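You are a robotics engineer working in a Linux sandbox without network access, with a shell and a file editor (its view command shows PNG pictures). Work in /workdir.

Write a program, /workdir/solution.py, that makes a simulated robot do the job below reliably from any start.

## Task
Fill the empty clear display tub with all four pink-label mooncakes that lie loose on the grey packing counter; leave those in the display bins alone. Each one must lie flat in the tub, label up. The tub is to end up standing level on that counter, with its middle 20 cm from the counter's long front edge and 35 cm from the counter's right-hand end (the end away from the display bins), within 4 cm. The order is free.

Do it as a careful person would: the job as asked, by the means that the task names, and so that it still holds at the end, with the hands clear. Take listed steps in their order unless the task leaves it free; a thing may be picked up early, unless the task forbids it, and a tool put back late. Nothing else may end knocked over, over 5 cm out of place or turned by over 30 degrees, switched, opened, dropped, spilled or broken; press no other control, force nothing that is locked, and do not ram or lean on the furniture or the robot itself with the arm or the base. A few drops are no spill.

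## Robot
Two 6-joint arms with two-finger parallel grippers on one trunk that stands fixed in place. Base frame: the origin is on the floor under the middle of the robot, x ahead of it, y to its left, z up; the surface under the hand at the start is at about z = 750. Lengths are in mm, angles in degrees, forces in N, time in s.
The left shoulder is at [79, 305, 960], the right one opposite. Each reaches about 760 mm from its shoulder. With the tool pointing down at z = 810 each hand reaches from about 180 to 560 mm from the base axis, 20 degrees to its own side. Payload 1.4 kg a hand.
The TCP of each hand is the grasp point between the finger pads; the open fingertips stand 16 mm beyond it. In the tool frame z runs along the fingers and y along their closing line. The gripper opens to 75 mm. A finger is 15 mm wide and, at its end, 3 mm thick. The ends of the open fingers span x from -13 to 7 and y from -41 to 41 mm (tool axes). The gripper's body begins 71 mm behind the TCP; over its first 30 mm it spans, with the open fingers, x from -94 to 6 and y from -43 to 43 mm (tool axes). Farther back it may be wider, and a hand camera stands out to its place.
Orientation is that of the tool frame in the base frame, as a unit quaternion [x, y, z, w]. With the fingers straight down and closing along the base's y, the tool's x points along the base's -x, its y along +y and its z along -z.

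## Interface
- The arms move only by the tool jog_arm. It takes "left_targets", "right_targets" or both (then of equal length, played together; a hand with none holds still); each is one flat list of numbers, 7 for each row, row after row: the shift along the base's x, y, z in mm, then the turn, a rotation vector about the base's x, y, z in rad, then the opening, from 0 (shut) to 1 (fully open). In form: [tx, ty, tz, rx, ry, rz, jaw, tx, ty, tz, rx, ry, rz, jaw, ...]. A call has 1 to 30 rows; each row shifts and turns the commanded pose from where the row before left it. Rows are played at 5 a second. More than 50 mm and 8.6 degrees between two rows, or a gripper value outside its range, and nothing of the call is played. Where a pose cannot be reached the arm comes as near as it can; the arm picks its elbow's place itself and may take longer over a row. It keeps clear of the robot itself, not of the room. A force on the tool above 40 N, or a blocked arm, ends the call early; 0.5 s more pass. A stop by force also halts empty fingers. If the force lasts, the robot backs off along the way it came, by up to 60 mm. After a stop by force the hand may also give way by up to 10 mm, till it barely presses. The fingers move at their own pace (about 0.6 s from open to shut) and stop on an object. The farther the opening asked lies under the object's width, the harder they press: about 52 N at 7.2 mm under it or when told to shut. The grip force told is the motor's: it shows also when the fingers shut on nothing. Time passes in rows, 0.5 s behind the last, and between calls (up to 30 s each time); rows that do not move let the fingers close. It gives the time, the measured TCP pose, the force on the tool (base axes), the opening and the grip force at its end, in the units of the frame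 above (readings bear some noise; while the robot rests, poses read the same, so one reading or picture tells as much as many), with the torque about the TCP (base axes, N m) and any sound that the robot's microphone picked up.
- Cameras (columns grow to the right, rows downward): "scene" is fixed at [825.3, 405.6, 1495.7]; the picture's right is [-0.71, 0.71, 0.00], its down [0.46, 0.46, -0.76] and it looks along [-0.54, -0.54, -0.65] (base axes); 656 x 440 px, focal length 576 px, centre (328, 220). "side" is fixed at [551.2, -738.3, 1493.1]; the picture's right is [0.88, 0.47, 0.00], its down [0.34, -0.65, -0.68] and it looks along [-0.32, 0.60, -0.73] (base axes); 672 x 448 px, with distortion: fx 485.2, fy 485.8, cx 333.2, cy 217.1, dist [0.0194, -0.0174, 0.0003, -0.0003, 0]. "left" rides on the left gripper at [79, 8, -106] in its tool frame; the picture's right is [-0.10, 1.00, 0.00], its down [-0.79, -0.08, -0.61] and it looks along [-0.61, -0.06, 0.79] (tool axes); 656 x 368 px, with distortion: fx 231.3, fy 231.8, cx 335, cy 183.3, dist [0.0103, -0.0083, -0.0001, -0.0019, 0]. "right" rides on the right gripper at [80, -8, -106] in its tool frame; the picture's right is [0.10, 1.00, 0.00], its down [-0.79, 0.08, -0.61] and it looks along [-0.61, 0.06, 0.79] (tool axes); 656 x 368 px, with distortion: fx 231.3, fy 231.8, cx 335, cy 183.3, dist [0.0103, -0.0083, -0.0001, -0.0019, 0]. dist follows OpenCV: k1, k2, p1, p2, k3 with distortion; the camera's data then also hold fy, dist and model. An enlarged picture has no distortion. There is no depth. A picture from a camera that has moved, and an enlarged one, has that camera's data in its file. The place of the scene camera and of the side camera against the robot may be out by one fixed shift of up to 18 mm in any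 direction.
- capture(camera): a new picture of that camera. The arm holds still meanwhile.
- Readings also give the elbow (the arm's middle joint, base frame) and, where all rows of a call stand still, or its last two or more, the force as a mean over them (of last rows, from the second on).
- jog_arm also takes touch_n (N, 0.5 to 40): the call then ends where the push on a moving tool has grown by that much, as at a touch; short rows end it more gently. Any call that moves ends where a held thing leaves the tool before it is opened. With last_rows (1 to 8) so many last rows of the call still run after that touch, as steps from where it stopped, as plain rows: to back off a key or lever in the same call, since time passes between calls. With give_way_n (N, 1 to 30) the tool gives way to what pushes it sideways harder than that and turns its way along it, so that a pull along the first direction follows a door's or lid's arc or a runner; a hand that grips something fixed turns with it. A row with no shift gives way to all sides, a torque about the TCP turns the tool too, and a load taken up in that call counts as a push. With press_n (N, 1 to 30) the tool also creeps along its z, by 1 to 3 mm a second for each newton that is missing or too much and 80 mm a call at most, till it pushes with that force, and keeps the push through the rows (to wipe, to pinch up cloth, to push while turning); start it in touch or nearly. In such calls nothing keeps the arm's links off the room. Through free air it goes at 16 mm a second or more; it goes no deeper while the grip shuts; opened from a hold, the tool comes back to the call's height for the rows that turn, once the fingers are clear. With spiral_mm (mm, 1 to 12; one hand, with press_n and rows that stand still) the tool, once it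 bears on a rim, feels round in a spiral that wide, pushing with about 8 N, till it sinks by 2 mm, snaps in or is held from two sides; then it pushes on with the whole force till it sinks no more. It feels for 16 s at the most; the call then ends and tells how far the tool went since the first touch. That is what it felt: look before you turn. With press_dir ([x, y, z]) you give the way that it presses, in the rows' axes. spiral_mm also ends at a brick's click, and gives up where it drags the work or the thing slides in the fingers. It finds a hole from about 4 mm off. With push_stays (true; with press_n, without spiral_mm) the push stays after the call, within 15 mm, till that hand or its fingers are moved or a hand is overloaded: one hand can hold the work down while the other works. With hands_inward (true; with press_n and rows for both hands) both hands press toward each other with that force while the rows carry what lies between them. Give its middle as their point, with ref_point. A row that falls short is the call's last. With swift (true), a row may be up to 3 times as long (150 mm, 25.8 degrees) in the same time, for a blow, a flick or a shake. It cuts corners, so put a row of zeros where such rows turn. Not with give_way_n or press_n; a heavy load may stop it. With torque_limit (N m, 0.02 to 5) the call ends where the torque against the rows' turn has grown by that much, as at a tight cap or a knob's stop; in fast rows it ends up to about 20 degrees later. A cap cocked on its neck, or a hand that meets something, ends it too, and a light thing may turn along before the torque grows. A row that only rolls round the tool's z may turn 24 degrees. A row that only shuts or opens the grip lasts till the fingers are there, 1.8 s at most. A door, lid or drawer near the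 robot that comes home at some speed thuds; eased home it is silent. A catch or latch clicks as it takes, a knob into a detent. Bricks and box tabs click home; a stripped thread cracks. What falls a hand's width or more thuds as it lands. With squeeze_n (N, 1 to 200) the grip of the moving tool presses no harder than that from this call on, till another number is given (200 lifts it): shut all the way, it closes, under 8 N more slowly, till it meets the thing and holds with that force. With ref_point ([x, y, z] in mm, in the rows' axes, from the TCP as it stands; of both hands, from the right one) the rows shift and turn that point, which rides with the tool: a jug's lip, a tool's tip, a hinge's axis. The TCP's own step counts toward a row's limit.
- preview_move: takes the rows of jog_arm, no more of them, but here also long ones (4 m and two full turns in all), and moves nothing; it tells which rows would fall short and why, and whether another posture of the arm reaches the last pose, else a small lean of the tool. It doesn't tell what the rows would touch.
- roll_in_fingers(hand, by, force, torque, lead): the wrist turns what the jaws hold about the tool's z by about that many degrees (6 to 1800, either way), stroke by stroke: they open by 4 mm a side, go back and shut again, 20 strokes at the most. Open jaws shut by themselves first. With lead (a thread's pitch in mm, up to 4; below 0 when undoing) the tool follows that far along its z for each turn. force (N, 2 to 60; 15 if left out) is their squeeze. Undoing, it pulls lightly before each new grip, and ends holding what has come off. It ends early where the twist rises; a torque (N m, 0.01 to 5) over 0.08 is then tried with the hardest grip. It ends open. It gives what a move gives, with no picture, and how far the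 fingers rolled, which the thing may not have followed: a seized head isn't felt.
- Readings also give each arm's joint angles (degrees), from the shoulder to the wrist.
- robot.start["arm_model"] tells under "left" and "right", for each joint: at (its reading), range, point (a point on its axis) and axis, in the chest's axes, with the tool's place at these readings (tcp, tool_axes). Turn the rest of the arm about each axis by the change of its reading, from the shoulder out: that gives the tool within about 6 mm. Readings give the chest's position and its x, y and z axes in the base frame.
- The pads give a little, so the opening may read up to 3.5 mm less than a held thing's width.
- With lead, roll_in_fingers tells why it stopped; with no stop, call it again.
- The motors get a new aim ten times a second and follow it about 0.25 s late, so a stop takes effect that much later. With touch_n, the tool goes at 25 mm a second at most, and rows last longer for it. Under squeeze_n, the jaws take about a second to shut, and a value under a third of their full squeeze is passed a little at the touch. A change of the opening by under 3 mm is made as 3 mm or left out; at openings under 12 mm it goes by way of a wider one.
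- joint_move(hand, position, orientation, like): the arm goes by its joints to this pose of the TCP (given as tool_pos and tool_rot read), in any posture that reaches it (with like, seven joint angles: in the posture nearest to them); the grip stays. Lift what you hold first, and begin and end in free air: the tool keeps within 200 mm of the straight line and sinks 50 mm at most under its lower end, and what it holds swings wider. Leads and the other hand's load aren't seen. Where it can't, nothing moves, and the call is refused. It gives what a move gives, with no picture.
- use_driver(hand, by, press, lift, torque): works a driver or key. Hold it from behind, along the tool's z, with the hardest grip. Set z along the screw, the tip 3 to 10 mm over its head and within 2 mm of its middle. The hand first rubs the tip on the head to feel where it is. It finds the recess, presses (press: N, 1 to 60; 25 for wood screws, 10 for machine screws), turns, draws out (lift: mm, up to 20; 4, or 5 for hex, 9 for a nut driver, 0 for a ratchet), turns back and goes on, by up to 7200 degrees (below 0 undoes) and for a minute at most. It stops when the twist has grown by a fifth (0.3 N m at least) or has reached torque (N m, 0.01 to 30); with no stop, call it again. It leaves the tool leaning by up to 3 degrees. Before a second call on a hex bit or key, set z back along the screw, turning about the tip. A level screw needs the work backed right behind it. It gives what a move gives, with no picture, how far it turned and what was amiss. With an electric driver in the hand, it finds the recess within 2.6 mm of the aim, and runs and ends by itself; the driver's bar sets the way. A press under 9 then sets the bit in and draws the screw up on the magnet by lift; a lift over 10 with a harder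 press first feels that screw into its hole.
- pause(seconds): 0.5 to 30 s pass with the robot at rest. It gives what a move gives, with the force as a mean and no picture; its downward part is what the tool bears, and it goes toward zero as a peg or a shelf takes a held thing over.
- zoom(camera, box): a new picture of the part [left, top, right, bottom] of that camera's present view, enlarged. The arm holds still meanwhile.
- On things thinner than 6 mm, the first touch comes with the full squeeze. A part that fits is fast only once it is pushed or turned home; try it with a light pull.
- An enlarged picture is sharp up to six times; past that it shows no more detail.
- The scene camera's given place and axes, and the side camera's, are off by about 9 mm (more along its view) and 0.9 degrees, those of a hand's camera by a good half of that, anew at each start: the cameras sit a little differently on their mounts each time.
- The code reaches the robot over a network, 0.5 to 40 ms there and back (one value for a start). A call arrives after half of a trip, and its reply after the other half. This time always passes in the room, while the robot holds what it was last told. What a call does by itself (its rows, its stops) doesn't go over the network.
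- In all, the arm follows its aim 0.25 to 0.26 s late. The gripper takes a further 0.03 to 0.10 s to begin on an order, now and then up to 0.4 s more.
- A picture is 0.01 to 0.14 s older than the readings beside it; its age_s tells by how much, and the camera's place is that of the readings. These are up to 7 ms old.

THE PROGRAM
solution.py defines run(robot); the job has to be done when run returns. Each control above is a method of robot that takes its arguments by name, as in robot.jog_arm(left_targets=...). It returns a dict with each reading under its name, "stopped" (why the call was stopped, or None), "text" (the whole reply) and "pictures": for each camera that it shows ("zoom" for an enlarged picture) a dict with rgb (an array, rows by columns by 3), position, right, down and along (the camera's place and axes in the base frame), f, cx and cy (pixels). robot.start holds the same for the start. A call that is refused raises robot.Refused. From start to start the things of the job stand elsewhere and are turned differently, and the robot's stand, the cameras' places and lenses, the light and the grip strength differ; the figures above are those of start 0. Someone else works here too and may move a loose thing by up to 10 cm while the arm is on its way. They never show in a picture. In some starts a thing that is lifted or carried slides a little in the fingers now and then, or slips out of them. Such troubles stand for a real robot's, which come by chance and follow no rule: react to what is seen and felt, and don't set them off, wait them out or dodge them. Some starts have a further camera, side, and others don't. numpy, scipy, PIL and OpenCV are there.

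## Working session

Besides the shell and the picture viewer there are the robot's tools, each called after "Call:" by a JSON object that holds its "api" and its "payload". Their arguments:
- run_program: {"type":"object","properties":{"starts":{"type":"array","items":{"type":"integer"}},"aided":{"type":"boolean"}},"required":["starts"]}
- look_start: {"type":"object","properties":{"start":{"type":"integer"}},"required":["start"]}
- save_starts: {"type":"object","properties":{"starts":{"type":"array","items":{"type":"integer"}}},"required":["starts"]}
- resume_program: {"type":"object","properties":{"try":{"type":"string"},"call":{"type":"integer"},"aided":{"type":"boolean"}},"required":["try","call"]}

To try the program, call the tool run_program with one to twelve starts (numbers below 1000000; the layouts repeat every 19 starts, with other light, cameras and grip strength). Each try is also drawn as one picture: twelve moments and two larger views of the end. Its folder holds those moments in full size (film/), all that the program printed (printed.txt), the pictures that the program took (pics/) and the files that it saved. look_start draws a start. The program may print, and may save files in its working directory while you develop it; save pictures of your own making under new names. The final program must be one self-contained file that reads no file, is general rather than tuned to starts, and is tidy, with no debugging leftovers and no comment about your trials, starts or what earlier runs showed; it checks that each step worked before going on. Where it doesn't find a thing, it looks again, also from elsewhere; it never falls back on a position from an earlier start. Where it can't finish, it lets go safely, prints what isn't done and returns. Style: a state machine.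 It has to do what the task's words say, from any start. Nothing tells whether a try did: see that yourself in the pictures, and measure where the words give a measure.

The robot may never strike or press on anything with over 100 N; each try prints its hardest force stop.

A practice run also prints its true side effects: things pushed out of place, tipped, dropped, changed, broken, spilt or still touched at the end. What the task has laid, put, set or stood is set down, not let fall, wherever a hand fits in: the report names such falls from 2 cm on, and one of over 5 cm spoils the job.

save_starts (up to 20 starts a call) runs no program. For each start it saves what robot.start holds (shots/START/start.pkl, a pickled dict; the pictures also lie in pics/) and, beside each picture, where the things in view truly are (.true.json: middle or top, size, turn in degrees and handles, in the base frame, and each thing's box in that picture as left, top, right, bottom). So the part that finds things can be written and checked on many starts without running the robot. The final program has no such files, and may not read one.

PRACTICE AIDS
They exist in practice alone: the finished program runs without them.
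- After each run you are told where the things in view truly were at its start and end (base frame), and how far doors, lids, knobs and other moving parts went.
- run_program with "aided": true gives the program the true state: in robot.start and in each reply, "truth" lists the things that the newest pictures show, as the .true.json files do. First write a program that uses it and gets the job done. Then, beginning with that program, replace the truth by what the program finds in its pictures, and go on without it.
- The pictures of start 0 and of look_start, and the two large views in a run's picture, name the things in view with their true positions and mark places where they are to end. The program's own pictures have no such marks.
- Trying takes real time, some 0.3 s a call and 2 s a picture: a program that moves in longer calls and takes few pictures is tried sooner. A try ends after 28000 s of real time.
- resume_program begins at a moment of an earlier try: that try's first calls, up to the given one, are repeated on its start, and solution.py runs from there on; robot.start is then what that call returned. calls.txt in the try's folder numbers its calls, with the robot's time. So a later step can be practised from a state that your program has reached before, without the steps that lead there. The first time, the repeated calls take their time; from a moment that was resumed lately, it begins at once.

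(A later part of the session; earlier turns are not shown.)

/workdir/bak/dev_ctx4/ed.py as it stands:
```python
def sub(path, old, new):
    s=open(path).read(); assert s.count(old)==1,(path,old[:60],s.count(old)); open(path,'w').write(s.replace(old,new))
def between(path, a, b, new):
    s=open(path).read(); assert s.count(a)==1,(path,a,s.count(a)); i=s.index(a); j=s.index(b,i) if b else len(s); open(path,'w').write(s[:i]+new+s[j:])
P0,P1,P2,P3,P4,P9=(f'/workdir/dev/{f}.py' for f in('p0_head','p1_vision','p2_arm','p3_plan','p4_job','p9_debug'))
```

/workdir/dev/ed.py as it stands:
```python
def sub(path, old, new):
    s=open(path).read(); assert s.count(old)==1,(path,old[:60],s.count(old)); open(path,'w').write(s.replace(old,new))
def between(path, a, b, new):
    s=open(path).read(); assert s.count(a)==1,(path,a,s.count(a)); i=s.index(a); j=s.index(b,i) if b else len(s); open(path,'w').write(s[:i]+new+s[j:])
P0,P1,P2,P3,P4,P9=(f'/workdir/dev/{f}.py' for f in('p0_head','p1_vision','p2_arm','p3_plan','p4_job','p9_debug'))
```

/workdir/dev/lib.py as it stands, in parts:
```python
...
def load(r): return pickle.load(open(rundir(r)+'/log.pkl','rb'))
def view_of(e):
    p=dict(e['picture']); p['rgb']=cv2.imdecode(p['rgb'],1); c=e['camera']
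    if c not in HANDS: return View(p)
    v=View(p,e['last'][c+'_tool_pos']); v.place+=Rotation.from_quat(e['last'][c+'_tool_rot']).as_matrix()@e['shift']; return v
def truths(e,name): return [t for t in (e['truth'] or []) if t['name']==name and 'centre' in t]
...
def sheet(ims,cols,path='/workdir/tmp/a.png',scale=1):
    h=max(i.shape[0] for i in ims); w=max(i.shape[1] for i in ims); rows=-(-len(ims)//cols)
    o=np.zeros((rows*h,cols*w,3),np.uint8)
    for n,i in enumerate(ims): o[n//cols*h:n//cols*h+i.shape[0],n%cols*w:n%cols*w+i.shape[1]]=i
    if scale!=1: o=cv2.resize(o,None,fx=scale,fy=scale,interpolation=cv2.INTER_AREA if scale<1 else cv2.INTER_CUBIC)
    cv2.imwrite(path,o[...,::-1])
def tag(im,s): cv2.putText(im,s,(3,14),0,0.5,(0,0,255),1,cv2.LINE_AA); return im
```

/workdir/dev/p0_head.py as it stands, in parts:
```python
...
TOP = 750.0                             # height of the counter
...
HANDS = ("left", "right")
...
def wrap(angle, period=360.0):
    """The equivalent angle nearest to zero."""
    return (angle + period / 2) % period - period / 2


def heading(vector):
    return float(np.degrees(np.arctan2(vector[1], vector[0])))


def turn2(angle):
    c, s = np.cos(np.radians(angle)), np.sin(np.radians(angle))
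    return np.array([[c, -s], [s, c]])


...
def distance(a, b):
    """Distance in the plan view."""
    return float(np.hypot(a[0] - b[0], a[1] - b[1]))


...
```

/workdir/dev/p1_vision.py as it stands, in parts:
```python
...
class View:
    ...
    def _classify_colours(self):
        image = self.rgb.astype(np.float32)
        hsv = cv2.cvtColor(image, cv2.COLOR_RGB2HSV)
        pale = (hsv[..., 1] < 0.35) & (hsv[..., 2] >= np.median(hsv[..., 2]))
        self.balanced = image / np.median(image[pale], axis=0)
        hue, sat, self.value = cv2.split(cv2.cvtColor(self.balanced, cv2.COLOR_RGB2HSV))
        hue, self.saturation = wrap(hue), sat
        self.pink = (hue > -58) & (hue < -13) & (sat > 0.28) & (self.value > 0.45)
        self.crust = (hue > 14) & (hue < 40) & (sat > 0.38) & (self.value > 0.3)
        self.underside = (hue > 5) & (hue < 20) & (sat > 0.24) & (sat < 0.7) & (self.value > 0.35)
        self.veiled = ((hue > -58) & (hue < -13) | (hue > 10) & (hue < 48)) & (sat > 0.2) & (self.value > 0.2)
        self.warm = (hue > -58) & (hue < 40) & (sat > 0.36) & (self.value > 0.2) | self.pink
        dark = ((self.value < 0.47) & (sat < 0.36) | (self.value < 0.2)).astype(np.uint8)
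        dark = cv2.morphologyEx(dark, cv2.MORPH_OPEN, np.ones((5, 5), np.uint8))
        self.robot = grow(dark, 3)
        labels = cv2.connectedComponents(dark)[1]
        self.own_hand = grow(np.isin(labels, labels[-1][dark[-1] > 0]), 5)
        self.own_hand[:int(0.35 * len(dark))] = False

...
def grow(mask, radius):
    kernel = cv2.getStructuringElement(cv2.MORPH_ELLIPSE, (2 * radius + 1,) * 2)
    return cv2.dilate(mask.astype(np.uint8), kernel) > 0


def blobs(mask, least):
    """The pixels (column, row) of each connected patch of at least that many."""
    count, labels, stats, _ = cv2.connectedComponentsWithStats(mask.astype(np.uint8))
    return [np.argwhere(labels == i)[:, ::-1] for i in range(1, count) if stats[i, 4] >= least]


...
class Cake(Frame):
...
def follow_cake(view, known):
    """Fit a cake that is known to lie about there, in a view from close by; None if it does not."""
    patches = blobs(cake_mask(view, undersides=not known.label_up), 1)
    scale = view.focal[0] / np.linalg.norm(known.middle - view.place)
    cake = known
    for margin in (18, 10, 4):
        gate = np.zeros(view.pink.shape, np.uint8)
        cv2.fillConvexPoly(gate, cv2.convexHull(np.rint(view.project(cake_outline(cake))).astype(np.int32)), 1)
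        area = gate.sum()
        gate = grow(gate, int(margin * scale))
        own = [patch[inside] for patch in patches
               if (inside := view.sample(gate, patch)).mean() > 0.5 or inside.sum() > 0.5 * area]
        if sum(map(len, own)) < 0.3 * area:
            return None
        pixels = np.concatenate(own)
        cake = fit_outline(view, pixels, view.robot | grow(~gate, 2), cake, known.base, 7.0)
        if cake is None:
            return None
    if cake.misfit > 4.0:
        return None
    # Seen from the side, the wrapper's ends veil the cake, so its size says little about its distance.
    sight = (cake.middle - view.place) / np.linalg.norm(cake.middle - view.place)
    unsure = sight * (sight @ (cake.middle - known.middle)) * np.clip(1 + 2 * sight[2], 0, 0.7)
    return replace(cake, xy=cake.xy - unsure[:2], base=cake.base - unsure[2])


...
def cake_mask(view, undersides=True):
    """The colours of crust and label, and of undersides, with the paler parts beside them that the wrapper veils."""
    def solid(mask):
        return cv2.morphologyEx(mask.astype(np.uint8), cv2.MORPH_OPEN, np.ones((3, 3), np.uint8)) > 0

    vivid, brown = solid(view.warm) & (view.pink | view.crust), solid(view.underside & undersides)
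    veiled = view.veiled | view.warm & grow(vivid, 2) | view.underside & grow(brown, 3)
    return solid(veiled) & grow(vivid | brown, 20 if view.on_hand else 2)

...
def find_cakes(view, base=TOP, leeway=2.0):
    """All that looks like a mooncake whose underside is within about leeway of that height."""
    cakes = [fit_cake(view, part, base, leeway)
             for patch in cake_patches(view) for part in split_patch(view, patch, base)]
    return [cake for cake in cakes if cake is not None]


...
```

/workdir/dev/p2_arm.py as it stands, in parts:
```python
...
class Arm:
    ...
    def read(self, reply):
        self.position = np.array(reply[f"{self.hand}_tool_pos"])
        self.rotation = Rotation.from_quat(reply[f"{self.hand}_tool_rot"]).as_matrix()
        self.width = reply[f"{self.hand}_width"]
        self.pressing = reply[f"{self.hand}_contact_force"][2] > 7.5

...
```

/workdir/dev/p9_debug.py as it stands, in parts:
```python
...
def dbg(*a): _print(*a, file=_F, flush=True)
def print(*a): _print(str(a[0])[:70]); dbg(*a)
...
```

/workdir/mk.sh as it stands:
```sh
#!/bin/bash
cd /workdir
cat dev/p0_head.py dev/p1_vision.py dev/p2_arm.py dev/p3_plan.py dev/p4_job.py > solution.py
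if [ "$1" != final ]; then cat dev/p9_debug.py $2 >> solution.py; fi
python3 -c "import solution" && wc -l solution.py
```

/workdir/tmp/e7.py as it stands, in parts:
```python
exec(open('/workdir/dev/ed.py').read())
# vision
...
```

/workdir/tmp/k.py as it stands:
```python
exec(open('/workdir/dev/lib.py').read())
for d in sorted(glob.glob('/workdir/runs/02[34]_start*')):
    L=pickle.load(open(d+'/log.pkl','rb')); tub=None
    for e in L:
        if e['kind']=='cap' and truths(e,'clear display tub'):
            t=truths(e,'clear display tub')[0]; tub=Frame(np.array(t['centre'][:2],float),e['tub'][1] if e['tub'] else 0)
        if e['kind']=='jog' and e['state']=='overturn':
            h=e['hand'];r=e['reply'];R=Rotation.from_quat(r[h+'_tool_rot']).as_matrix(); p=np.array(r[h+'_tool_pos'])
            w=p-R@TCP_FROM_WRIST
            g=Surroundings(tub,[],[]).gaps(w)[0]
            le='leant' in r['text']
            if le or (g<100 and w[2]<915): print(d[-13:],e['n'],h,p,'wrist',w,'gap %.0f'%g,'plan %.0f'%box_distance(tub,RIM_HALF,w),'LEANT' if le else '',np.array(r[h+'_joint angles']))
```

Call:
{"api": "run_program", "payload": {"starts": [220,221,222,223], "aided": true}}

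```text
start 220: the program ran to its end; ended at 579 s after 375 calls; force stops 0; side effects: none; picture: runs/025_start220/film.png
truly, at the start (base frame, mm): mooncake middle [366.0, 421.0, 762.0], turned 73.0 degrees; clear display tub top [440.0, 65.0, 754.0], turned -90.0 degrees; mooncake middle [462.0, 293.0, 762.0], turned -18.0 degrees; mooncake middle [427.0, -184.0, 762.0], turned 131.0 degrees; mooncake middle [636.0, 230.0, 762.0], turned -1.0 degrees; clear display tub middle [440.0, 65.0, 787.0], turned -90.0 degrees; packing counter top [630.0, 135.0, 750.0], turned -90.0 degrees; shop scale tare button middle [576.0, 465.0, 814.0], slid to -0.0 (shut 0.0, open 2.0)
truly, at the end (base frame, mm): mooncake middle [368.0, -230.0, 766.0]; clear display tub top [431.0, -286.0, 754.0], turned -89.0 degrees; mooncake middle [500.0, -330.0, 766.0]; mooncake middle [371.0, -335.0, 766.0]; mooncake middle [498.0, -226.0, 766.0]; clear display tub middle [431.0, -286.0, 787.0], turned -89.0 degrees; packing counter top [630.0, 135.0, 750.0], turned -90.0 degrees; shop scale tare button middle [576.0, 465.0, 814.0], slid to -0.0 (shut 0.0, open 2.0)
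truly, parts that move: shop scale tare button slides from 0 (shut) to 2 (open) mm: -0 at the start, -0 to -0 on the way, -0 at the end; second counter drawer slides from 0 (shut) to 475 (open) mm: 0 at the start, 0 to 0 on the way, 0 at the end; third counter drawer slides from 0 (shut) to 475 (open) mm: 0 at the start, 0 to 0 on the way, 0 at the end; green print button slides from 0 (shut) to 3 (open) mm: -0 at the start, -0 to -0 on the way, -0 at the end; printer power switch turns from -10 (shut) to 10 (open) degrees: 10 at the start, 10 to 10 on the way, 10 at the end; printer cover turns from 0 (shut) to 105 (open) degrees: -0 at the start, -0 to -0 on the way, -0 at the end
Done: the four cakes lie in the tub, and it stands at its place.

start 221: the program ran to its end; ended at 677 s after 440 calls; force stops 0; side effects: none; picture: runs/025_start221/film.png
truly, at the start (base frame, mm): mooncake middle [313.0, 162.0, 762.0], turned 58.0 degrees; clear display tub top [376.0, -188.0, 754.0], turned -88.0 degrees; mooncake middle [483.0, 34.0, 762.0], turned -88.0 degrees; mooncake middle [421.0, -409.0, 762.0], turned 0.0 degrees; mooncake middle [636.0, 181.0, 762.0], turned 161.0 degrees; clear display tub middle [376.0, -188.0, 787.0], turned -88.0 degrees; packing counter top [630.0, 135.0, 750.0], turned -90.0 degrees
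truly, at the end (base frame, mm): mooncake middle [364.0, -253.0, 766.0]; clear display tub top [432.0, -298.0, 754.0], turned -87.0 degrees; mooncake middle [499.0, -239.0, 766.0]; mooncake middle [371.0, -350.0, 766.0]; mooncake middle [500.0, -343.0, 766.0]; clear display tub middle [432.0, -298.0, 787.0], turned -87.0 degrees; packing counter top [630.0, 135.0, 750.0], turned -90.0 degrees; shop scale tare button middle [577.0, 465.0, 814.0], slid to -0.0 (shut 0.0, open 2.0)
truly, parts that move: shop scale tare button slides from 0 (shut) to 2 (open) mm: -0 at the start, -0 to -0 on the way, -0 at the end; left counter cupboard door turns from 0 (shut) to 108 (open) degrees: 0 at the start, 0 to 0 on the way, 0 at the end; right counter cupboard door turns from 0 (shut) to 108 (open) degrees: 0 at the start, 0 to 0 on the way, 0 at the end; spray bottle trigger turns from 0 (shut) to 20 (open) degrees: -0 at the start, -0 to -0 on the way, -0 at the end; green print button slides from 0 (shut) to 3 (open) mm: -0 at the start, -0 to -0 on the way, -0 at the end; printer power switch turns from -10 (shut) to 10 (open) degrees: 10 at the start, 10 to 10 on the way, 10 at the end; printer cover turns from 0 (shut) to 105 (open) degrees: -0 at the start, -0 to -0 on the way, -0 at the end; second counter drawer slides from 0 (shut) to 475 (open) mm: 0 at the start, 0 to 0 on the way, 0 at the end
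grip: the cake does not show before the fingers
Done: the four cakes lie in the tub, and it stands at its place.

start 222: the program ran to its end; ended at 669 s after 445 calls; force stops 0; side effects: mooncake tipped; picture: runs/025_start222/film.png
truly, at the start (base frame, mm): mooncake middle [286.0, 248.0, 762.0], turned 173.0 degrees; clear display tub top [405.0, -57.0, 754.0], turned -78.0 degrees; mooncake middle [504.0, 230.0, 762.0], turned 25.0 degrees; mooncake middle [274.0, -430.0, 762.0], turned 166.0 degrees; mooncake middle [637.0, 264.0, 762.0], turned -31.0 degrees; clear display tub middle [405.0, -57.0, 787.0], turned -78.0 degrees; packing counter top [630.0, 185.0, 750.0], turned -90.0 degrees
truly, at the end (base frame, mm): mooncake middle [361.0, -216.0, 766.0]; clear display tub top [435.0, -253.0, 754.0], turned -78.0 degrees; mooncake middle [380.0, 371.0, 762.0]; mooncake middle [383.0, -315.0, 766.0]; mooncake middle [480.0, -194.0, 766.0]; clear display tub middle [435.0, -253.0, 787.0], turned -78.0 degrees; packing counter top [630.0, 185.0, 750.0], turned -90.0 degrees; shop scale tare button middle [577.0, 515.0, 814.0], slid to -0.0 (shut 0.0, open 2.0)
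truly, parts that move: shop scale tare button slides from 0 (shut) to 2 (open) mm: -0 at the start, -0 to -0 on the way, -0 at the end; green print button slides from 0 (shut) to 3 (open) mm: -0 at the start, -0 to -0 on the way, -0 at the end; printer power switch turns from -10 (shut) to 10 (open) degrees: 10 at the start, 10 to 10 on the way, 10 at the end; printer cover turns from 0 (shut) to 105 (open) degrees: -0 at the start, -0 to -0 on the way, -0 at the end; left counter cupboard door turns from 0 (shut) to 108 (open) degrees: 0 at the start, 0 to 0 on the way, 0 at the end; second counter drawer slides from 0 (shut) to 475 (open) mm: 0 at the start, 0 to 0 on the way, 0 at the end; right counter cupboard door turns from 0 (shut) to 108 (open) degrees: 0 at the start, 0 to 0 on the way, 0 at the end
grip: the cake does not show before the fingers
reach: the cake does not show before the fingers
grip: the cake does not show before the fingers
reach: the cake does not show before the fingers
grip: the cake does not show before the fingers
Not done: 1 of the 4 cakes not seen lying flat, label up, in the tub.

start 223: the program ran to its end; ended at 697 s after 431 calls; force stops 0; side effects: none; picture: runs/025_start223/film.png
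truly, at the start (base frame, mm): mooncake middle [346.0, 132.0, 762.0], turned -98.0 degrees; clear display tub top [450.0, -110.0, 754.0], turned -89.0 degrees; mooncake middle [468.0, 129.0, 762.0], turned -155.0 degrees; mooncake middle [282.0, -563.0, 762.0], turned -160.0 degrees; mooncake middle [651.0, 113.0, 762.0], turned -7.0 degrees; clear display tub middle [450.0, -110.0, 787.0], turned -89.0 degrees; packing counter top [630.0, 135.0, 750.0], turned -90.0 degrees; shop scale tare button middle [577.0, 465.0, 814.0], slid to -0.0 (shut 0.0, open 2.0)
truly, at the end (base frame, mm): mooncake middle [493.0, -338.0, 766.0]; clear display tub top [434.0, -297.0, 754.0], turned -89.0 degrees; mooncake middle [374.0, -246.0, 766.0]; mooncake middle [370.0, -347.0, 766.0]; mooncake middle [502.0, -229.0, 766.0]; clear display tub middle [434.0, -297.0, 787.0], turned -89.0 degrees; packing counter top [630.0, 135.0, 750.0], turned -90.0 degrees; shop scale tare button middle [577.0, 465.0, 814.0], slid to -0.0 (shut 0.0, open 2.0)
truly, parts that move: shop scale tare button slides from 0 (shut) to 2 (open) mm: -0 at the start, -0 to -0 on the way, -0 at the end; left counter cupboard door turns from 0 (shut) to 108 (open) degrees: 0 at the start, 0 to 0 on the way, 0 at the end; right counter cupboard door turns from 0 (shut) to 108 (open) degrees: 0 at the start, 0 to 0 on the way, 0 at the end; green print button slides from 0 (shut) to 3 (open) mm: -0 at the start, -0 to -0 on the way, -0 at the end; printer power switch turns from -10 (shut) to 10 (open) degrees: 10 at the start, 10 to 10 on the way, 10 at the end; printer cover turns from 0 (shut) to 105 (open) degrees: -0 at the start, -0 to -0 on the way, -0 at the end
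carry: the cake is not in the fingers
Done: the four cakes lie in the tub, and it stands at its place.
```

```bash
cd /workdir && cut -c1-170 runs/025_start222/dbg.txt | grep -v "^      \[" | sed -n 1,200p | grep -n -v "choose\|survey" | head -130; python3 tmp/k.py >/dev/null; grep -c leant runs/025*/dbg.txt
```

```text
1:[4 7s] prepare [array([-3.6,  1. ,  9.5]), array([-9.6,  2.3, 11. ])]
4:[12 23s] inspect [492.3 226.4] y25 b749.2 l1.01 m0.6 err[-11.7  -3.6] pick 25/5 clutter 0 nearest 186
5:      follow [4.4 0.5 0.4] [501.4 231.8] y25 b748.3 l1.00 m0.4 err[-2.6  1.8] t5
6:[19 30s] reach [501.4 231.8] y25 b748.3 l1.00 m0.4 err[-2.6  1.8] pick 25/5
7:      follow [ 4.3 -1.5  0.4] [503.3 232.3] y25 b749.0 l1.00 m0.5 err[-0.7  2.3] t5
8:[24 36s] grip off [-3.5 -0.6 -1. ] z 767.0 w 55.2
9:[27 45s] carry slot [379.5 366.9] 90/5 w 55.2 tub [408.  -56.2] 102.9
10:[38 57s] set_down z 768.0 off [ 4.3  2.1 -1. ]
11:   OVERTURN label 0.9985415979877783 at [379.5 366.9] 89.82308781715038 5.0
12:[49 82s] overturn Pose(xyz=array([380.3, 368.5, 906.8]), yaw=89.35113953615115, tilt=0.08517484471591016)
15:[57 100s] inspect [370.  381.3] y76 b749.3 l0.00 m0.8 err[ -8.  -11.7] pick 76/0 clutter 2 nearest 149
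16:      follow [-1.  -2.1  4.3] [375.6 381.5] y80 b751.7 l0.00 m0.6 err[ -2.4 -11.5] t0
17:[63 108s] reach [375.6 381.5] y80 b751.7 l0.00 m0.6 err[ -2.4 -11.5] pick 80/0
18:      follow [-3.5 -0.8 -3.5] [375.6 379.6] y80 b749.2 l0.00 m2.2 err[ -2.4 -13.4] t0
19:      follow [-1.9 -0.9 -0.8] [376.  377.6] y80 b749.1 l0.00 m2.3 err[ -2.  -15.4] t0
20:[70 115s] grip off [-2.6  0.9 -0.9] z 767.2 w 55.2
21:[73 120s] carry slot [379.5 366.9] 90/0 w 55.2 tub [408.  -56.9] 102.9
22:[84 132s] set_down z 768.3 off [ 8.   0.7 -0.7]
23:   OVERTURN label 0.0 at [379.5 366.9] 89.82308781715038 0.0
24:[98 160s] overturn Pose(xyz=array([380.5, 367.6, 904.4]), yaw=89.51392866433298, tilt=-0.08000870082142218)
27:[106 178s] inspect [369.9 377.5] y82 b750.0 l1.15 m0.6 err[ -6.1 -11.5] pick 82/0 clutter 2 nearest 146
28:      follow [ 4.4 -1.6 -1.7] [375.7 382.2] y83 b750.6 l1.10 m0.3 err[-0.3 -6.8] t0
29:[112 186s] reach [375.7 382.2] y83 b750.6 l1.10 m0.3 err[-0.3 -6.8] pick 83/0
30:      follow [ 2.7  0.7 -3. ] [376.4 385.5] y83 b750.0 l1.10 m0.4 err[ 0.4 -3.5] t0
31:      follow [ 1.5 -0.4  0.9] [376.9 386.4] y83 b750.4 l1.10 m0.3 err[ 0.9 -2.6] t0
32:[119 192s] grip off [ 2.2  0.7 -1.1] z 768.3 w 54.7
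33:[123 206s] carry slot [349.  396.4] -54/0 w 54.7 tub [408.1 -56.4] 102.9
34:[134 218s] set_down z 766.3 off [ 1.3 -2.  -2.7]
35:   OVERTURN label 1.0973249127892055 at [349.  396.4] -53.56074436813657 0.0
36:[148 246s] overturn Pose(xyz=array([349.2, 396.3, 906.7]), yaw=-53.48884220370971, tilt=-0.0008021938577665065)
39:[156 261s] inspect [366.3 353.9] y124 b749.3 l0.00 m0.5 err[ -8.7 -11.1] pick -56/0 clutter 0 nearest 154
40:      follow [-8.2  5.8  4.1] [368.  366.3] y124 b747.0 l0.00 m0.7 err[-7.   1.3] t0
41:[163 270s] reach [368.  366.3] y124 b747.0 l0.00 m0.7 err[-7.   1.3] pick -56/0
42:grip: the cake does not show before the fingers
43:[170 278s] recover 
46:[177 293s] inspect [ 270.2 -427.3] y169 b749.8 l1.14 m0.3 err[-3.8  2.7] pick -11/0 clutter 0 nearest 365
47:      follow [ 0.5 -0.4  1.7] [ 271.  -428.5] y169 b751.6 l1.11 m0.2 err[-3.   1.5] t0
48:[183 298s] reach [ 271.  -428.5] y169 b751.6 l1.11 m0.2 err[-3.   1.5] pick -11/0
49:      follow [ 0.   0.  -2.1] [ 271.3 -427.7] y169 b751.7 l1.11 m0.2 err[-2.7  2.3] t0
50:[188 304s] grip off [-1.5  1.4  0.4] z 771.1 w 55.2
51:[191 312s] carry slot [ 355.2 -119.7] 18/0 w 55.2 tub [408.4 -56.3] 102.9
52:[195 314s] aim slot [ 352.4 -120.2] 18/0 w 55.2 tub [403.  -54.7] 105.2
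53:[208 327s] set_down z 771.8 off [-0.8 -0.6 -1.2]
56:[218 346s] inspect [273.  245.2] y175 b749.6 l1.14 m0.4 err[-13.   -2.8] pick -5/0 clutter 0 nearest 281
57:      follow [ 5.2  3.1 -1.1] [280.1 248.6] y175 b750.7 l1.13 m0.4 err[-5.9  0.6] t0
58:[224 351s] reach [280.1 248.6] y175 b750.7 l1.13 m0.4 err[-5.9  0.6] pick -5/0
59:      follow [ 1.3  0.  -2.6] [282.1 249.3] y175 b750.7 l1.13 m0.5 err[-3.9  1.3] t0
60:      follow [ 0.3 -0.   1.2] [282.2 249.4] y175 b750.8 l1.13 m0.5 err[-3.8  1.4] t0
61:[231 358s] grip off [ 1.5 -0.1 -1.7] z 768.1 w 56.3
62:[234 365s] carry slot [332.8 -22.1] 6/5 w 56.3 tub [408.2 -56.1] 102.9
63:[238 367s] aim slot [331.4 -13.8] 6/5 w 56.3 tub [406.7 -48.3] 102.6
64:[250 380s] set_down z 772.8 off [ 0.3  1.  -0.2]
67:[260 400s] inspect [625.3 259.8] y-28 b748.9 l0.93 m0.7 err[-11.7  -4.2] pick -28/30 clutter 181 nearest 105
68:reach: the cake does not show before the fingers
69:[269 411s] recover 
72:[277 427s] inspect [575.8 305.2] y-25 b749.0 l0.97 m0.6 err[-10.2  -5.8] pick -25/20 clutter 132 nearest 105
73:      follow [4.7 2.3 1.2] [584.9 308.2] y-25 b746.5 l1.00 m0.6 err[-1.1 -2.8] t20
74:[283 434s] reach [584.9 308.2] y-25 b746.5 l1.00 m0.6 err[-1.1 -2.8] pick -25/20
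75:      follow [ 1.3  2.  -1.5] [586.5 309.9] y-25 b747.1 l1.00 m0.7 err[ 0.5 -1.1] t20
76:[288 440s] grip off [ 1.6 -1.1  1.4] z 767.5 w 55.2
77:[291 447s] carry slot [451.7   4.9] 12/20 w 55.2 tub [408.3 -56.3] 102.9
78:[295 449s] aim slot [451.7   8.8] 12/20 w 55.2 tub [408.1 -52.3] 102.7
79:[307 461s] set_down z 772.1 off [ 0.8 -0.  -0.9]
82:[317 480s] inspect [366.8 353.2] y124 b749.3 l0.00 m0.6 err[ -8.2 -11.8] pick -56/0 clutter 0 nearest 158
83:      follow [-7.8  4.8  2.9] [368.2 365.6] y124 b747.6 l0.00 m0.8 err[-6.8  0.6] t0
84:[323 488s] reach [368.2 365.6] y124 b747.6 l0.00 m0.8 err[-6.8  0.6] pick -56/0
85:grip: the cake does not show before the fingers
86:[330 496s] recover 
89:[338 510s] inspect [366.5 353.1] y124 b749.3 l0.00 m0.7 err[ -8.5 -11.9] pick 12/0 clutter 0 nearest 158 STROKE [-26.  60.] [-45.   23.1]
90:      follow [-0.3  5.4  1.3] [369.2 360.5] y124 b749.0 l0.00 m0.9 err[-5.8 -4.5] t0
91:[344 520s] reach [369.2 360.5] y124 b749.0 l0.00 m0.9 err[-5.8 -4.5] pick 12/0 STROKE [-26.  60.] [-45.   23.1]
92:[356 539s] turn [373.2 309.4 813.4]
95:[365 554s] inspect [371.9 360.2] y156 b749.3 l0.00 m0.8 err[ -8.1 -10.8] pick -24/0 clutter 0 nearest 152
96:reach: the cake does not show before the fingers
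97:[374 565s] recover 
100:[382 578s] inspect [371.5 359.8] y156 b749.3 l0.00 m0.8 err[ -8.5 -11.2] pick -24/0 clutter 0 nearest 151
101:      follow [-3.2  3.9  0.4] [371.5 367.8] y160 b744.1 l0.00 m1.0 err[-8.5 -3.2] t0
102:[388 585s] reach [371.5 367.8] y160 b744.1 l0.00 m1.0 err[-8.5 -3.2] pick -20/0
103:grip: the cake does not show before the fingers
104:[395 593s] recover 
107:[400 599s] measure shift [  31.8 -185.8] tub [408.4 -56.4] 102.8 true [405. -57. 787.] counter [ 246.3 -595.6] 1.0 w 75.0
108:[409 615s] take_tub shift [  31.8 -185.8] tub [404.5 -57.8] 104.6 true [405. -57. 787.] counter [ 246.3 -595.6] 1.0 w 3.9
109:[414 625s] slide_tub shift [  31.8 -185.8] tub [404.5 -57.8] 104.6 true [405. -57. 787.] counter [ 246.3 -595.6] 1.0 w 75.0
112:[422 634s] measure shift [ -4.1 -15.8] tub [ 435.7 -234.3] 105.3 true [ 437. -239.  787.] counter [ 251.8 -610.8] 3.2 w 75.0
113:[431 650s] take_tub shift [ -4.1 -15.8] tub [ 435.5 -238.7] 104.8 true [ 437. -239.  787.] counter [ 251.8 -610.8] 3.2 w 4.1
114:[436 658s] slide_tub shift [ -4.1 -15.8] tub [ 435.5 -238.7] 104.8 true [ 437. -239.  787.] counter [ 251.8 -610.8] 3.2 w 75.0
117:[444 667s] measure shift [-2.4 -0.6] tub [ 433.1 -247.2] 105.2 true [ 435. -253.  787.] counter [ 250.8 -608.6] 3.2 w 75.0
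118:Not done: 1 of the 4 cakes not seen lying flat, label up, in the tub.
119:[445 669s] finish 
runs/025_start220/dbg.txt:0
runs/025_start221/dbg.txt:0
runs/025_start222/dbg.txt:0
runs/025_start223/dbg.txt:0
```

```bash
cd /workdir && cat > tmp/m.py <<'E'
exec(open('/workdir/dev/lib.py').read())
L=load('25:222'); ims=[]
caps=[e for e in L if e['kind']=='cap' and e['camera']=='left']
for n in (170,330,374,395):
    e=[c for c in caps if c['n']<n][-1]; v=view_of(e); print(e['n'],e['state'])
    ims.append(tag(v.rgb.copy(),str(e['n'])))
    m=np.zeros_like(v.rgb); m[cake_mask(v)]=(255,255,255); m[v.underside]=(255,0,0); m[v.underside&cake_mask(v)]=(255,150,0); m[v.robot]=(0,0,150)
    ims.append(m)
sheet(ims,2,scale=0.8)
E
python3 tmp/m.py
```

```text
167 grip
327 grip
371 reach
392 grip
```

View /workdir/tmp/a.png

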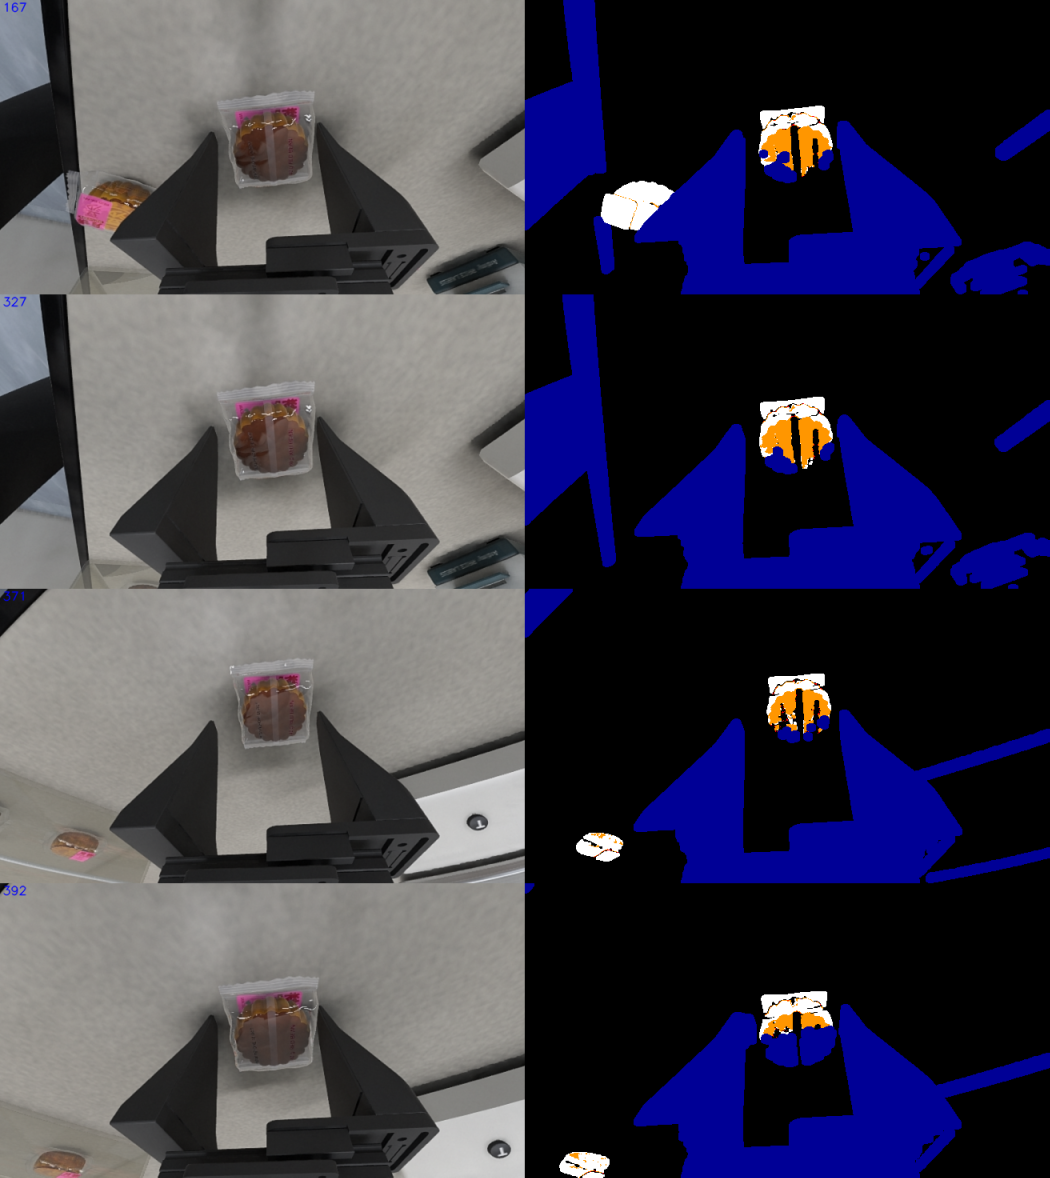

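```bash
cd /workdir && cat > tmp/m2.py <<'E'
exec(open('/workdir/dev/lib.py').read())
L=load('25:222')
caps={e['n']:e for e in L if e['kind']=='cap'}
for n,pts in ((392,[(320,200),(355,195),(345,210),(315,185),(250,220),(420,220),(400,300),(200,290)]),(167,[(310,205),(300,195),(360,200)])):
    v=view_of(caps[n]); hsv=cv2.cvtColor(cv2.blur(v.balanced,(3,3)),cv2.COLOR_RGB2HSV)
    print(n,[(p,hsv[p[1],p[0]].round(2).tolist()) for p in pts])
# hue/saturation of what is classed as the own hand, over many runs
import random
H=[]
for d in sorted(glob.glob('/workdir/runs/02[02]_start*')):
    L=pickle.load(open(d+'/log.pkl','rb'))
    cs=[e for e in L if e['kind']=='cap' and e['camera'] in HANDS and e['state']=='grip']
    for e in cs[:2]:
        v=view_of(e); hsv=cv2.cvtColor(v.balanced,cv2.COLOR_RGB2HSV)
        m=cv2.erode(v.own_hand.astype(np.uint8),np.ones((17,17),np.uint8))>0
        x=hsv[m]; x=x[x[:,2]>0.2]
        H.append((np.percentile(x[:,1],[50,99]),np.mean((x[:,1]>0.2)&(np.abs(wrap(x[:,0])-8)<14))))
print(np.array([np.r_[a,b] for a,b in H]).round(3).max(0)*100)
E
python3 tmp/m2.py; cat dev/t_reg.py
```

```text
392 [((320, 200), [9.279999732971191, 0.17000000178813934, 0.4099999964237213]), ((355, 195), [11.609999656677246, 0.2199999988079071, 0.4399999976158142]), ((345, 210), [4.579999923706055, 0.14000000059604645, 0.49000000953674316]), ((315, 185), [8.6899995803833, 0.20000000298023224, 0.41999998688697815]), ((250, 220), [286.7099914550781, 0.0, 0.20000000298023224]), ((420, 220), [16.399999618530273, 0.05000000074505806, 0.20999999344348907]), ((400, 300), [217.47999572753906, 0.05999999865889549, 0.23999999463558197]), ((200, 290), [237.8800048828125, 0.05000000074505806, 0.20999999344348907])]
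167 [((310, 205), [12.350000381469727, 0.4000000059604645, 0.3400000035762787]), ((300, 195), [13.630000114440918, 0.44999998807907104, 0.3499999940395355]), ((360, 200), [0.8899999856948853, 0.28999999165534973, 0.5099999904632568])]
[ 8.4 29.7 17.3]
# regression of find_cakes on logged pictures: python3 dev/t_reg.py OUT RUN...
import sys,os
os.environ['OMP_NUM_THREADS']='1'; os.environ['OPENBLAS_NUM_THREADS']='1'
exec(open('/workdir/dev/v_flip.py').read().split("if __name__")[0])
cv2.setNumThreads(1)
from multiprocessing import Pool
def work(d):
    out=[]
    for e in pickle.load(open(d,'rb')):
        if e['kind']!='cap' or e['state'] not in('survey','inspect','reach','search_cakes') or not e.get('truth'): continue
        v=view_of(e)
        if v.on_hand and v.pivot[2]<860: continue
        T=truths(e,'mooncake')
        for k in find_cakes(v,TOP+1,3.0):
            t=min(T,key=lambda t:distance(t['centre'],k.xy),default=None)
            out.append(dict(run=d.split('/')[-2],n=e['n'],cam=e['camera'],state=e['state'],xy=k.xy,up=k.label_up,label=k.label,misfit=k.misfit,doubt=k.doubt,yaw=k.yaw,
                            true=t and t['centre'],err=distance(t['centre'],k.xy) if t else 999,dyaw=wrap(k.yaw-true_yaw(t),180) if t else 0))
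    return out
if __name__=='__main__':
    ds=[d for r in sys.argv[2:] for d in sorted(glob.glob(f'/workdir/runs/{int(r):03d}_*/log.pkl'))]
    with Pool() as p: R=sum(p.map(work,ds,1),[])
    pickle.dump(R,open(f'/workdir/tmp/{sys.argv[1]}.pkl','wb'))
    for nm,sel in(('fixed',lambda r:r['cam'] not in HANDS),('hand',lambda r:r['cam'] in HANDS)):
        for up in(True,False):
            S=[r for r in R if sel(r) and r['up']==up]; g=[r for r in S if r['err']<60]
            f=[r for r in S if r['err']>=60 and 170<r['xy'][0]<1000 and -720<r['xy'][1]<950]
            if S: print(nm,'up' if up else 'down',len(g),'false',len(f),'misfit',np.percentile([r['misfit'] for r in g]or[0],[50,90,99]).round(2).tolist(),'err',np.percentile([r['err'] for r in g]or[0],[50,90]),'yaw',np.percentile([abs(r['dyaw']) for r in g]or[0],[50,75,90,97]))
```

```bash
cd /workdir && cat dev/v_flip.py | head -30; cat > tmp/q.py <<'E'
exec(open('/workdir/dev/lib.py').read())
L=load('25:222')
e=[e for e in L if e['n']==392][0]; print(truths(e,'mooncake'))
E
python3 tmp/q.py
```

```text
exec(open('/workdir/dev/lib.py').read())
def true_yaw(t):
    if 'corners' in t:
        k=np.array(t['corners']); e=[k[1]-k[0]+k[2]-k[3],k[2]-k[1]+k[3]-k[0]]; e.sort(key=np.linalg.norm); return heading(e[1])
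    return t['yaw']
def odd_samples(runs, states=('inspect','reach','grip'), hands=True):
    out=[]; keys=set()
    for r in runs:
        for e in load(r):
            if e['kind']!='cap' or e['state'] not in states or (e['camera'] in HANDS)!=hands: continue
            v=None
            for t in truths(e,'mooncake'):
                key=(tuple(np.rint(np.array(t['centre'])/12)),e['state'],e['camera'])
                if key in keys: continue
                v=v or view_of(e); c=np.array(t['centre'],float); p=v.project(c)
                if not v.shows(p,20): continue
                s=v.focal[0]/np.linalg.norm(c-v.place); w=int(38*s); x,y=np.rint(p).astype(int)
                box=(slice(max(y-w,0),y+w),slice(max(x-w,0),x+w))
                if v.pink[box].sum()/s/s>180 and c[2]<773 or v.robot[box].mean()>0.3: continue
                keys.add(key); out.append((r,e,v,t))
    return out
if __name__=='__main__':
    ims=[]
    for r,e,v,t in odd_samples(sys.argv[1:]):
        p=v.project(np.array(t['centre'],float))
        im=cv2.getRectSubPix(v.rgb,(130,110),tuple(map(float,p))); im=cv2.resize(im,None,fx=1.6,fy=1.6,interpolation=cv2.INTER_CUBIC)
        ims.append(tag(im,f"{r} {e['n']} z{t['centre'][2]:.0f}"))
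    print(len(ims)); sheet(ims[::max(1,len(ims)//30)][:30],6)
[{'name': 'mooncake', 'centre': [331.0, -22.0, 766.0], 'corners': [[374.0, -48.0, 767.0], [370.0, 9.0, 769.0], [288.0, 4.0, 769.0], [292.0, -54.0, 768.0]], 'top_z': 778.0}, {'name': 'mooncake', 'centre': [380.0, 371.0, 762.0], 'corners': [[427.0, 381.0, 762.0], [353.0, 413.0, 765.0], [331.0, 360.0, 763.0], [406.0, 328.0, 760.0]], 'top_z': 774.0}, {'name': 'mooncake', 'centre': [354.0, -121.0, 766.0], 'corners': [[402.0, -132.0, 768.0], [382.0, -81.0, 768.0], [305.0, -109.0, 769.0], [326.0, -163.0, 769.0]], 'top_z': 778.0}, {'name': 'mooncake', 'centre': [450.0, 0.0, 766.0], 'corners': [[496.0, -20.0, 769.0], [485.0, 37.0, 768.0], [405.0, 21.0, 769.0], [416.0, -36.0, 766.0]], 'top_z': 778.0}]
```

```bash
cd /workdir && cat > dev/t_down.py <<'E'
# replay of the close looks at label-down cakes
exec(open('/workdir/dev/v_flip.py').read().split("if __name__")[0])
rows=[];ims=[]
for d in sorted(glob.glob('/workdir/runs/02[3-9]_start*')+glob.glob('/workdir/runs/03*_start*')):
    try: txt=open(d+'/dbg.txt').read()
    except: continue
    ns=[int(m.group(1)) for m in re.finditer(r'\[(\d+) \d+s\] inspect .* l0\.00',txt)]
    if not ns: continue
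    L=pickle.load(open(d+'/log.pkl','rb'))
    for n in ns:
        seq=[]
        for e in L:
            if e['n']<=n: continue
            if e['state'] not in('reach','grip'): break
            if e['kind']=='cap': seq.append(e)
        if not seq: continue
        v=view_of(seq[0]); p=v.pivot
        ks=[k for k in find_cakes(v,TOP,4.0) if not k.label_up]
        if not ks: print(d[-12:],n,'none at first look'); continue
        k=min(ks,key=lambda k:distance(k.xy,p))
        for e in seq[1:]:
            v=view_of(e); f=follow_cake(v,k); t=min(truths(e,'mooncake'),key=lambda t:distance(t['centre'],k.xy))
            if f is None: print(d[-12:],e['n'],e['state'],'FAIL'); ims.append(tag(v.rgb.copy(),f"{d[-3:]} {e['n']}")); continue
            rows.append((e['state']=='grip',f.misfit,*(turn2(-heading(v.axes[0])-90)@(f.xy-t['centre'][:2])),f.base-t['centre'][2]+12,distance(f.xy,k.xy))); k=f
rows=np.array(rows,float)
for g in(0,1):
    r=rows[rows[:,0]==g][:,1:]; print('grip' if g else 'reach',len(r),'mean',r.mean(0),'sd',r.std(0),'max',np.abs(r).max(0))
if ims: sheet(ims[:9],3,scale=0.6)
E
python3 dev/t_down.py
```

```text
023_start218 250 grip FAIL
023_start218 273 grip FAIL
023_start218 369 grip FAIL
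024_start218 163 grip FAIL
025_start221 169 grip FAIL
025_start222 167 grip FAIL
025_start222 327 grip FAIL
025_start222 371 reach FAIL
025_start222 392 grip FAIL
reach 35 mean [ 0.9  0.8  0.1 -3.6  5.6] sd [0.5 7.9 3.9 3.8 2.8] max [ 2.  14.2  7.2 10.4 12.5]
grip 35 mean [ 1.2  1.5  1.1 -5.   2.1] sd [0.7 6.6 1.8 3.8 1.8] max [ 2.7 15.3  4.9 17.   9.8]
```

```bash
cd /workdir && cp -r dev bak/dev_ctx6a && cat > tmp/e.py <<'E'
exec(open('/workdir/dev/ed.py').read())
sub(P1,'''        self.veiled = (''','''        self.shaded = (hue > -5) & (hue < 22) & (sat > 0.12) & (self.value > 0.33)      # an underside, dimly lit
        self.veiled = (''')
sub(P1,'''(self.value < 0.47) & (sat < 0.36) | (self.value < 0.2)''','''(self.value < 0.47) & (sat < 0.36) & ~self.shaded | (self.value < 0.2)''')
sub(P1,'''    patches = blobs(cake_mask(view, undersides=not known.label_up), 1)
''','''    patches = blobs(cake_mask(view, undersides=False) if known.label_up else
                    solid((view.shaded | view.veiled) & ~grow(view.pink, 3)), 1)
''')
sub(P1,'''    def solid(mask):
        return cv2.morphologyEx(mask.astype(np.uint8), cv2.MORPH_OPEN, np.ones((3, 3), np.uint8)) > 0

''','')
sub(P1,'''def blobs(mask, least):''','''def solid(mask):
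    """Without specks and hairlines."""
    return cv2.morphologyEx(mask.astype(np.uint8), cv2.MORPH_OPEN, np.ones((3, 3), np.uint8)) > 0


def blobs(mask, least):''')
E
python3 tmp/e.py; python3 dev/t_down.py
```

```text
023_start218 369 grip FAIL
reach 36 mean [ 0.6 -0.1  0.1 -3.2  5.6] sd [0.2 5.8 3.8 3.  2.5] max [ 1.  14.2  6.8  9.2 12. ]
grip 42 mean [ 0.6  0.6  0.7 -3.1  1.5] sd [0.3 4.9 2.1 2.3 0.9] max [ 2.2 14.1  4.8  6.4  3.4]
```

```bash
cd /workdir && cp tmp/a.png tmp/b.png; grep -n -B12 -A8 "carry: the cake" runs/025_start223/dbg.txt | cut -c1-170;  grep -n -B6 -A8 "carry: the cake" runs/024_start220/dbg.txt | cut -c1-170
```

```text
32-[101 186s] survey tub [ 452.2 -112. ] 90.6 true [ 450. -110.  787.] counter [ 234.9 -630.1] -0.2
33-      [655.5 110.7] y-8 b750.8 l1.05 m0.4 err[ 4.5 -2.3]
34-      [ 429.3 -529.7] y60 b750.8 l0.00 m0.5 err[ 3.3 -5.7]
35-      [472.5 127.9] y-155 b750.7 l1.04 m0.5 err[ 4.5 -1.1]
36-      [ 371.4 -387.9] y76 b750.8 l0.00 m0.8 err[ 2.4 -3.9]
37-[101 186s] choose right [ 371.4 -387.9] -> None
38-[103 192s] inspect [ 360.8 -372.2] y76 b749.4 l0.00 m0.5 err[-8.2 11.8] pick 70/20 clutter 8 nearest 106
39-      follow [-0.9 -2.  -2.3] [ 370.9 -379.1] y76 b746.7 l0.00 m1.0 err[1.9 4.9] t20
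40-[109 201s] reach [ 370.9 -379.1] y76 b746.7 l0.00 m1.0 err[1.9 4.9] pick 70/20
41-      follow [-6.2 -0.6 -6.5] [ 369.  -385.1] y76 b742.2 l0.00 m1.9 err[ 0.  -1.1] t20
42-      follow [-5.5 -0.7 -4.8] [ 368.4 -386.9] y76 b742.3 l0.00 m1.9 err[-0.6 -2.9] t20
43-[118 214s] grip off [-1.8  5.   4.5] z 765.8 w 66.7
44:carry: the cake is not in the fingers
45-[122 222s] recover 
46-[127 230s] survey tub [ 452.4 -111.2] 90.6 true [ 450. -110.  787.] counter [ 234.9 -630.1] -0.2
47-      [655.6 111.5] y-8 b750.8 l1.04 m0.4 err[ 4.6 -1.5]
48-      [ 429.6 -529.1] y60 b750.8 l0.00 m0.4 err[ 3.6 -5.1]
49-      [472.5 128.7] y-155 b750.7 l1.06 m0.6 err[ 4.5 -0.3]
50-      [ 368.9 -385. ] y72 b750.8 l0.00 m0.9 err[ 1.9 -2. ]
51-[127 230s] choose right [ 429.6 -529.1] -> None
52-[129 237s] inspect [ 420.8 -510.4] y60 b749.4 l0.00 m0.5 err[-5.2 13.6] pick -120/0 clutter 0 nearest 216
196-[568 928s] inspect [ 388.3 -243.4] y60 b749.4 l0.00 m0.4 err[2.3 4.6] pick 60/20 clutter 0 nearest 410
197-      follow [-1.1  0.2 -1.8] [ 387.1 -243.2] y60 b746.2 l0.00 m0.9 err[1.1 4.8] t20
198-[574 936s] reach [ 387.1 -243.2] y60 b746.2 l0.00 m0.9 err[1.1 4.8] pick 60/20
199-      follow [-0.7  1.7 -6.6] [ 386.3 -242.2] y60 b743.3 l0.00 m2.4 err[0.3 5.8] t20
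200-      follow [  2.5   2.6 -10.1] [ 387.9 -239.2] y60 b738.8 l0.00 m1.6 err[1.9 8.8] t20
201-[583 948s] grip off [-1.6 -1.8  9.4] z 767.2 w 66.8
202:carry: the cake is not in the fingers
203-[587 956s] recover 
204-[592 964s] survey tub [441.3  23. ] 89.7 true [441.  34. 787.] counter [ 236.  -653.2] 0.0
205-      [378.5  74.7] y-6 b751.4 l1.20 m0.4 err[  2.5 -12.3]
206-      [516.3  79.6] y-4 b751.1 l1.28 m0.4 err[-0.7 -9.4]
207-      [379.2 -26.7] y176 b751.3 l1.34 m0.4 err[  1.2 -13.7]
208-      [ 384.2 -263.8] y60 b750.8 l0.00 m0.4 err[  0.2 -15.8]
209-[593 970s] choose right [ 384.2 -263.8] -> None
210-[595 972s] inspect [ 386.4 -243.7] y56 b749.4 l0.00 m0.4 err[2.4 4.3] pick 56/20 clutter 0 nearest 414
```

View /workdir/tmp/b.png

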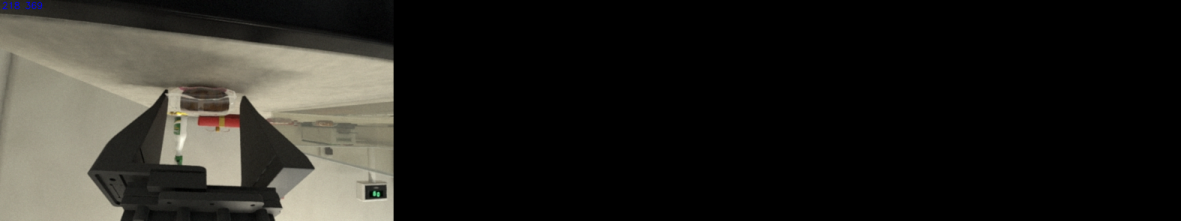

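```bash
cd /workdir && ./mk.sh dev dev/x_slip.py
```

```text
1759 solution.py
```

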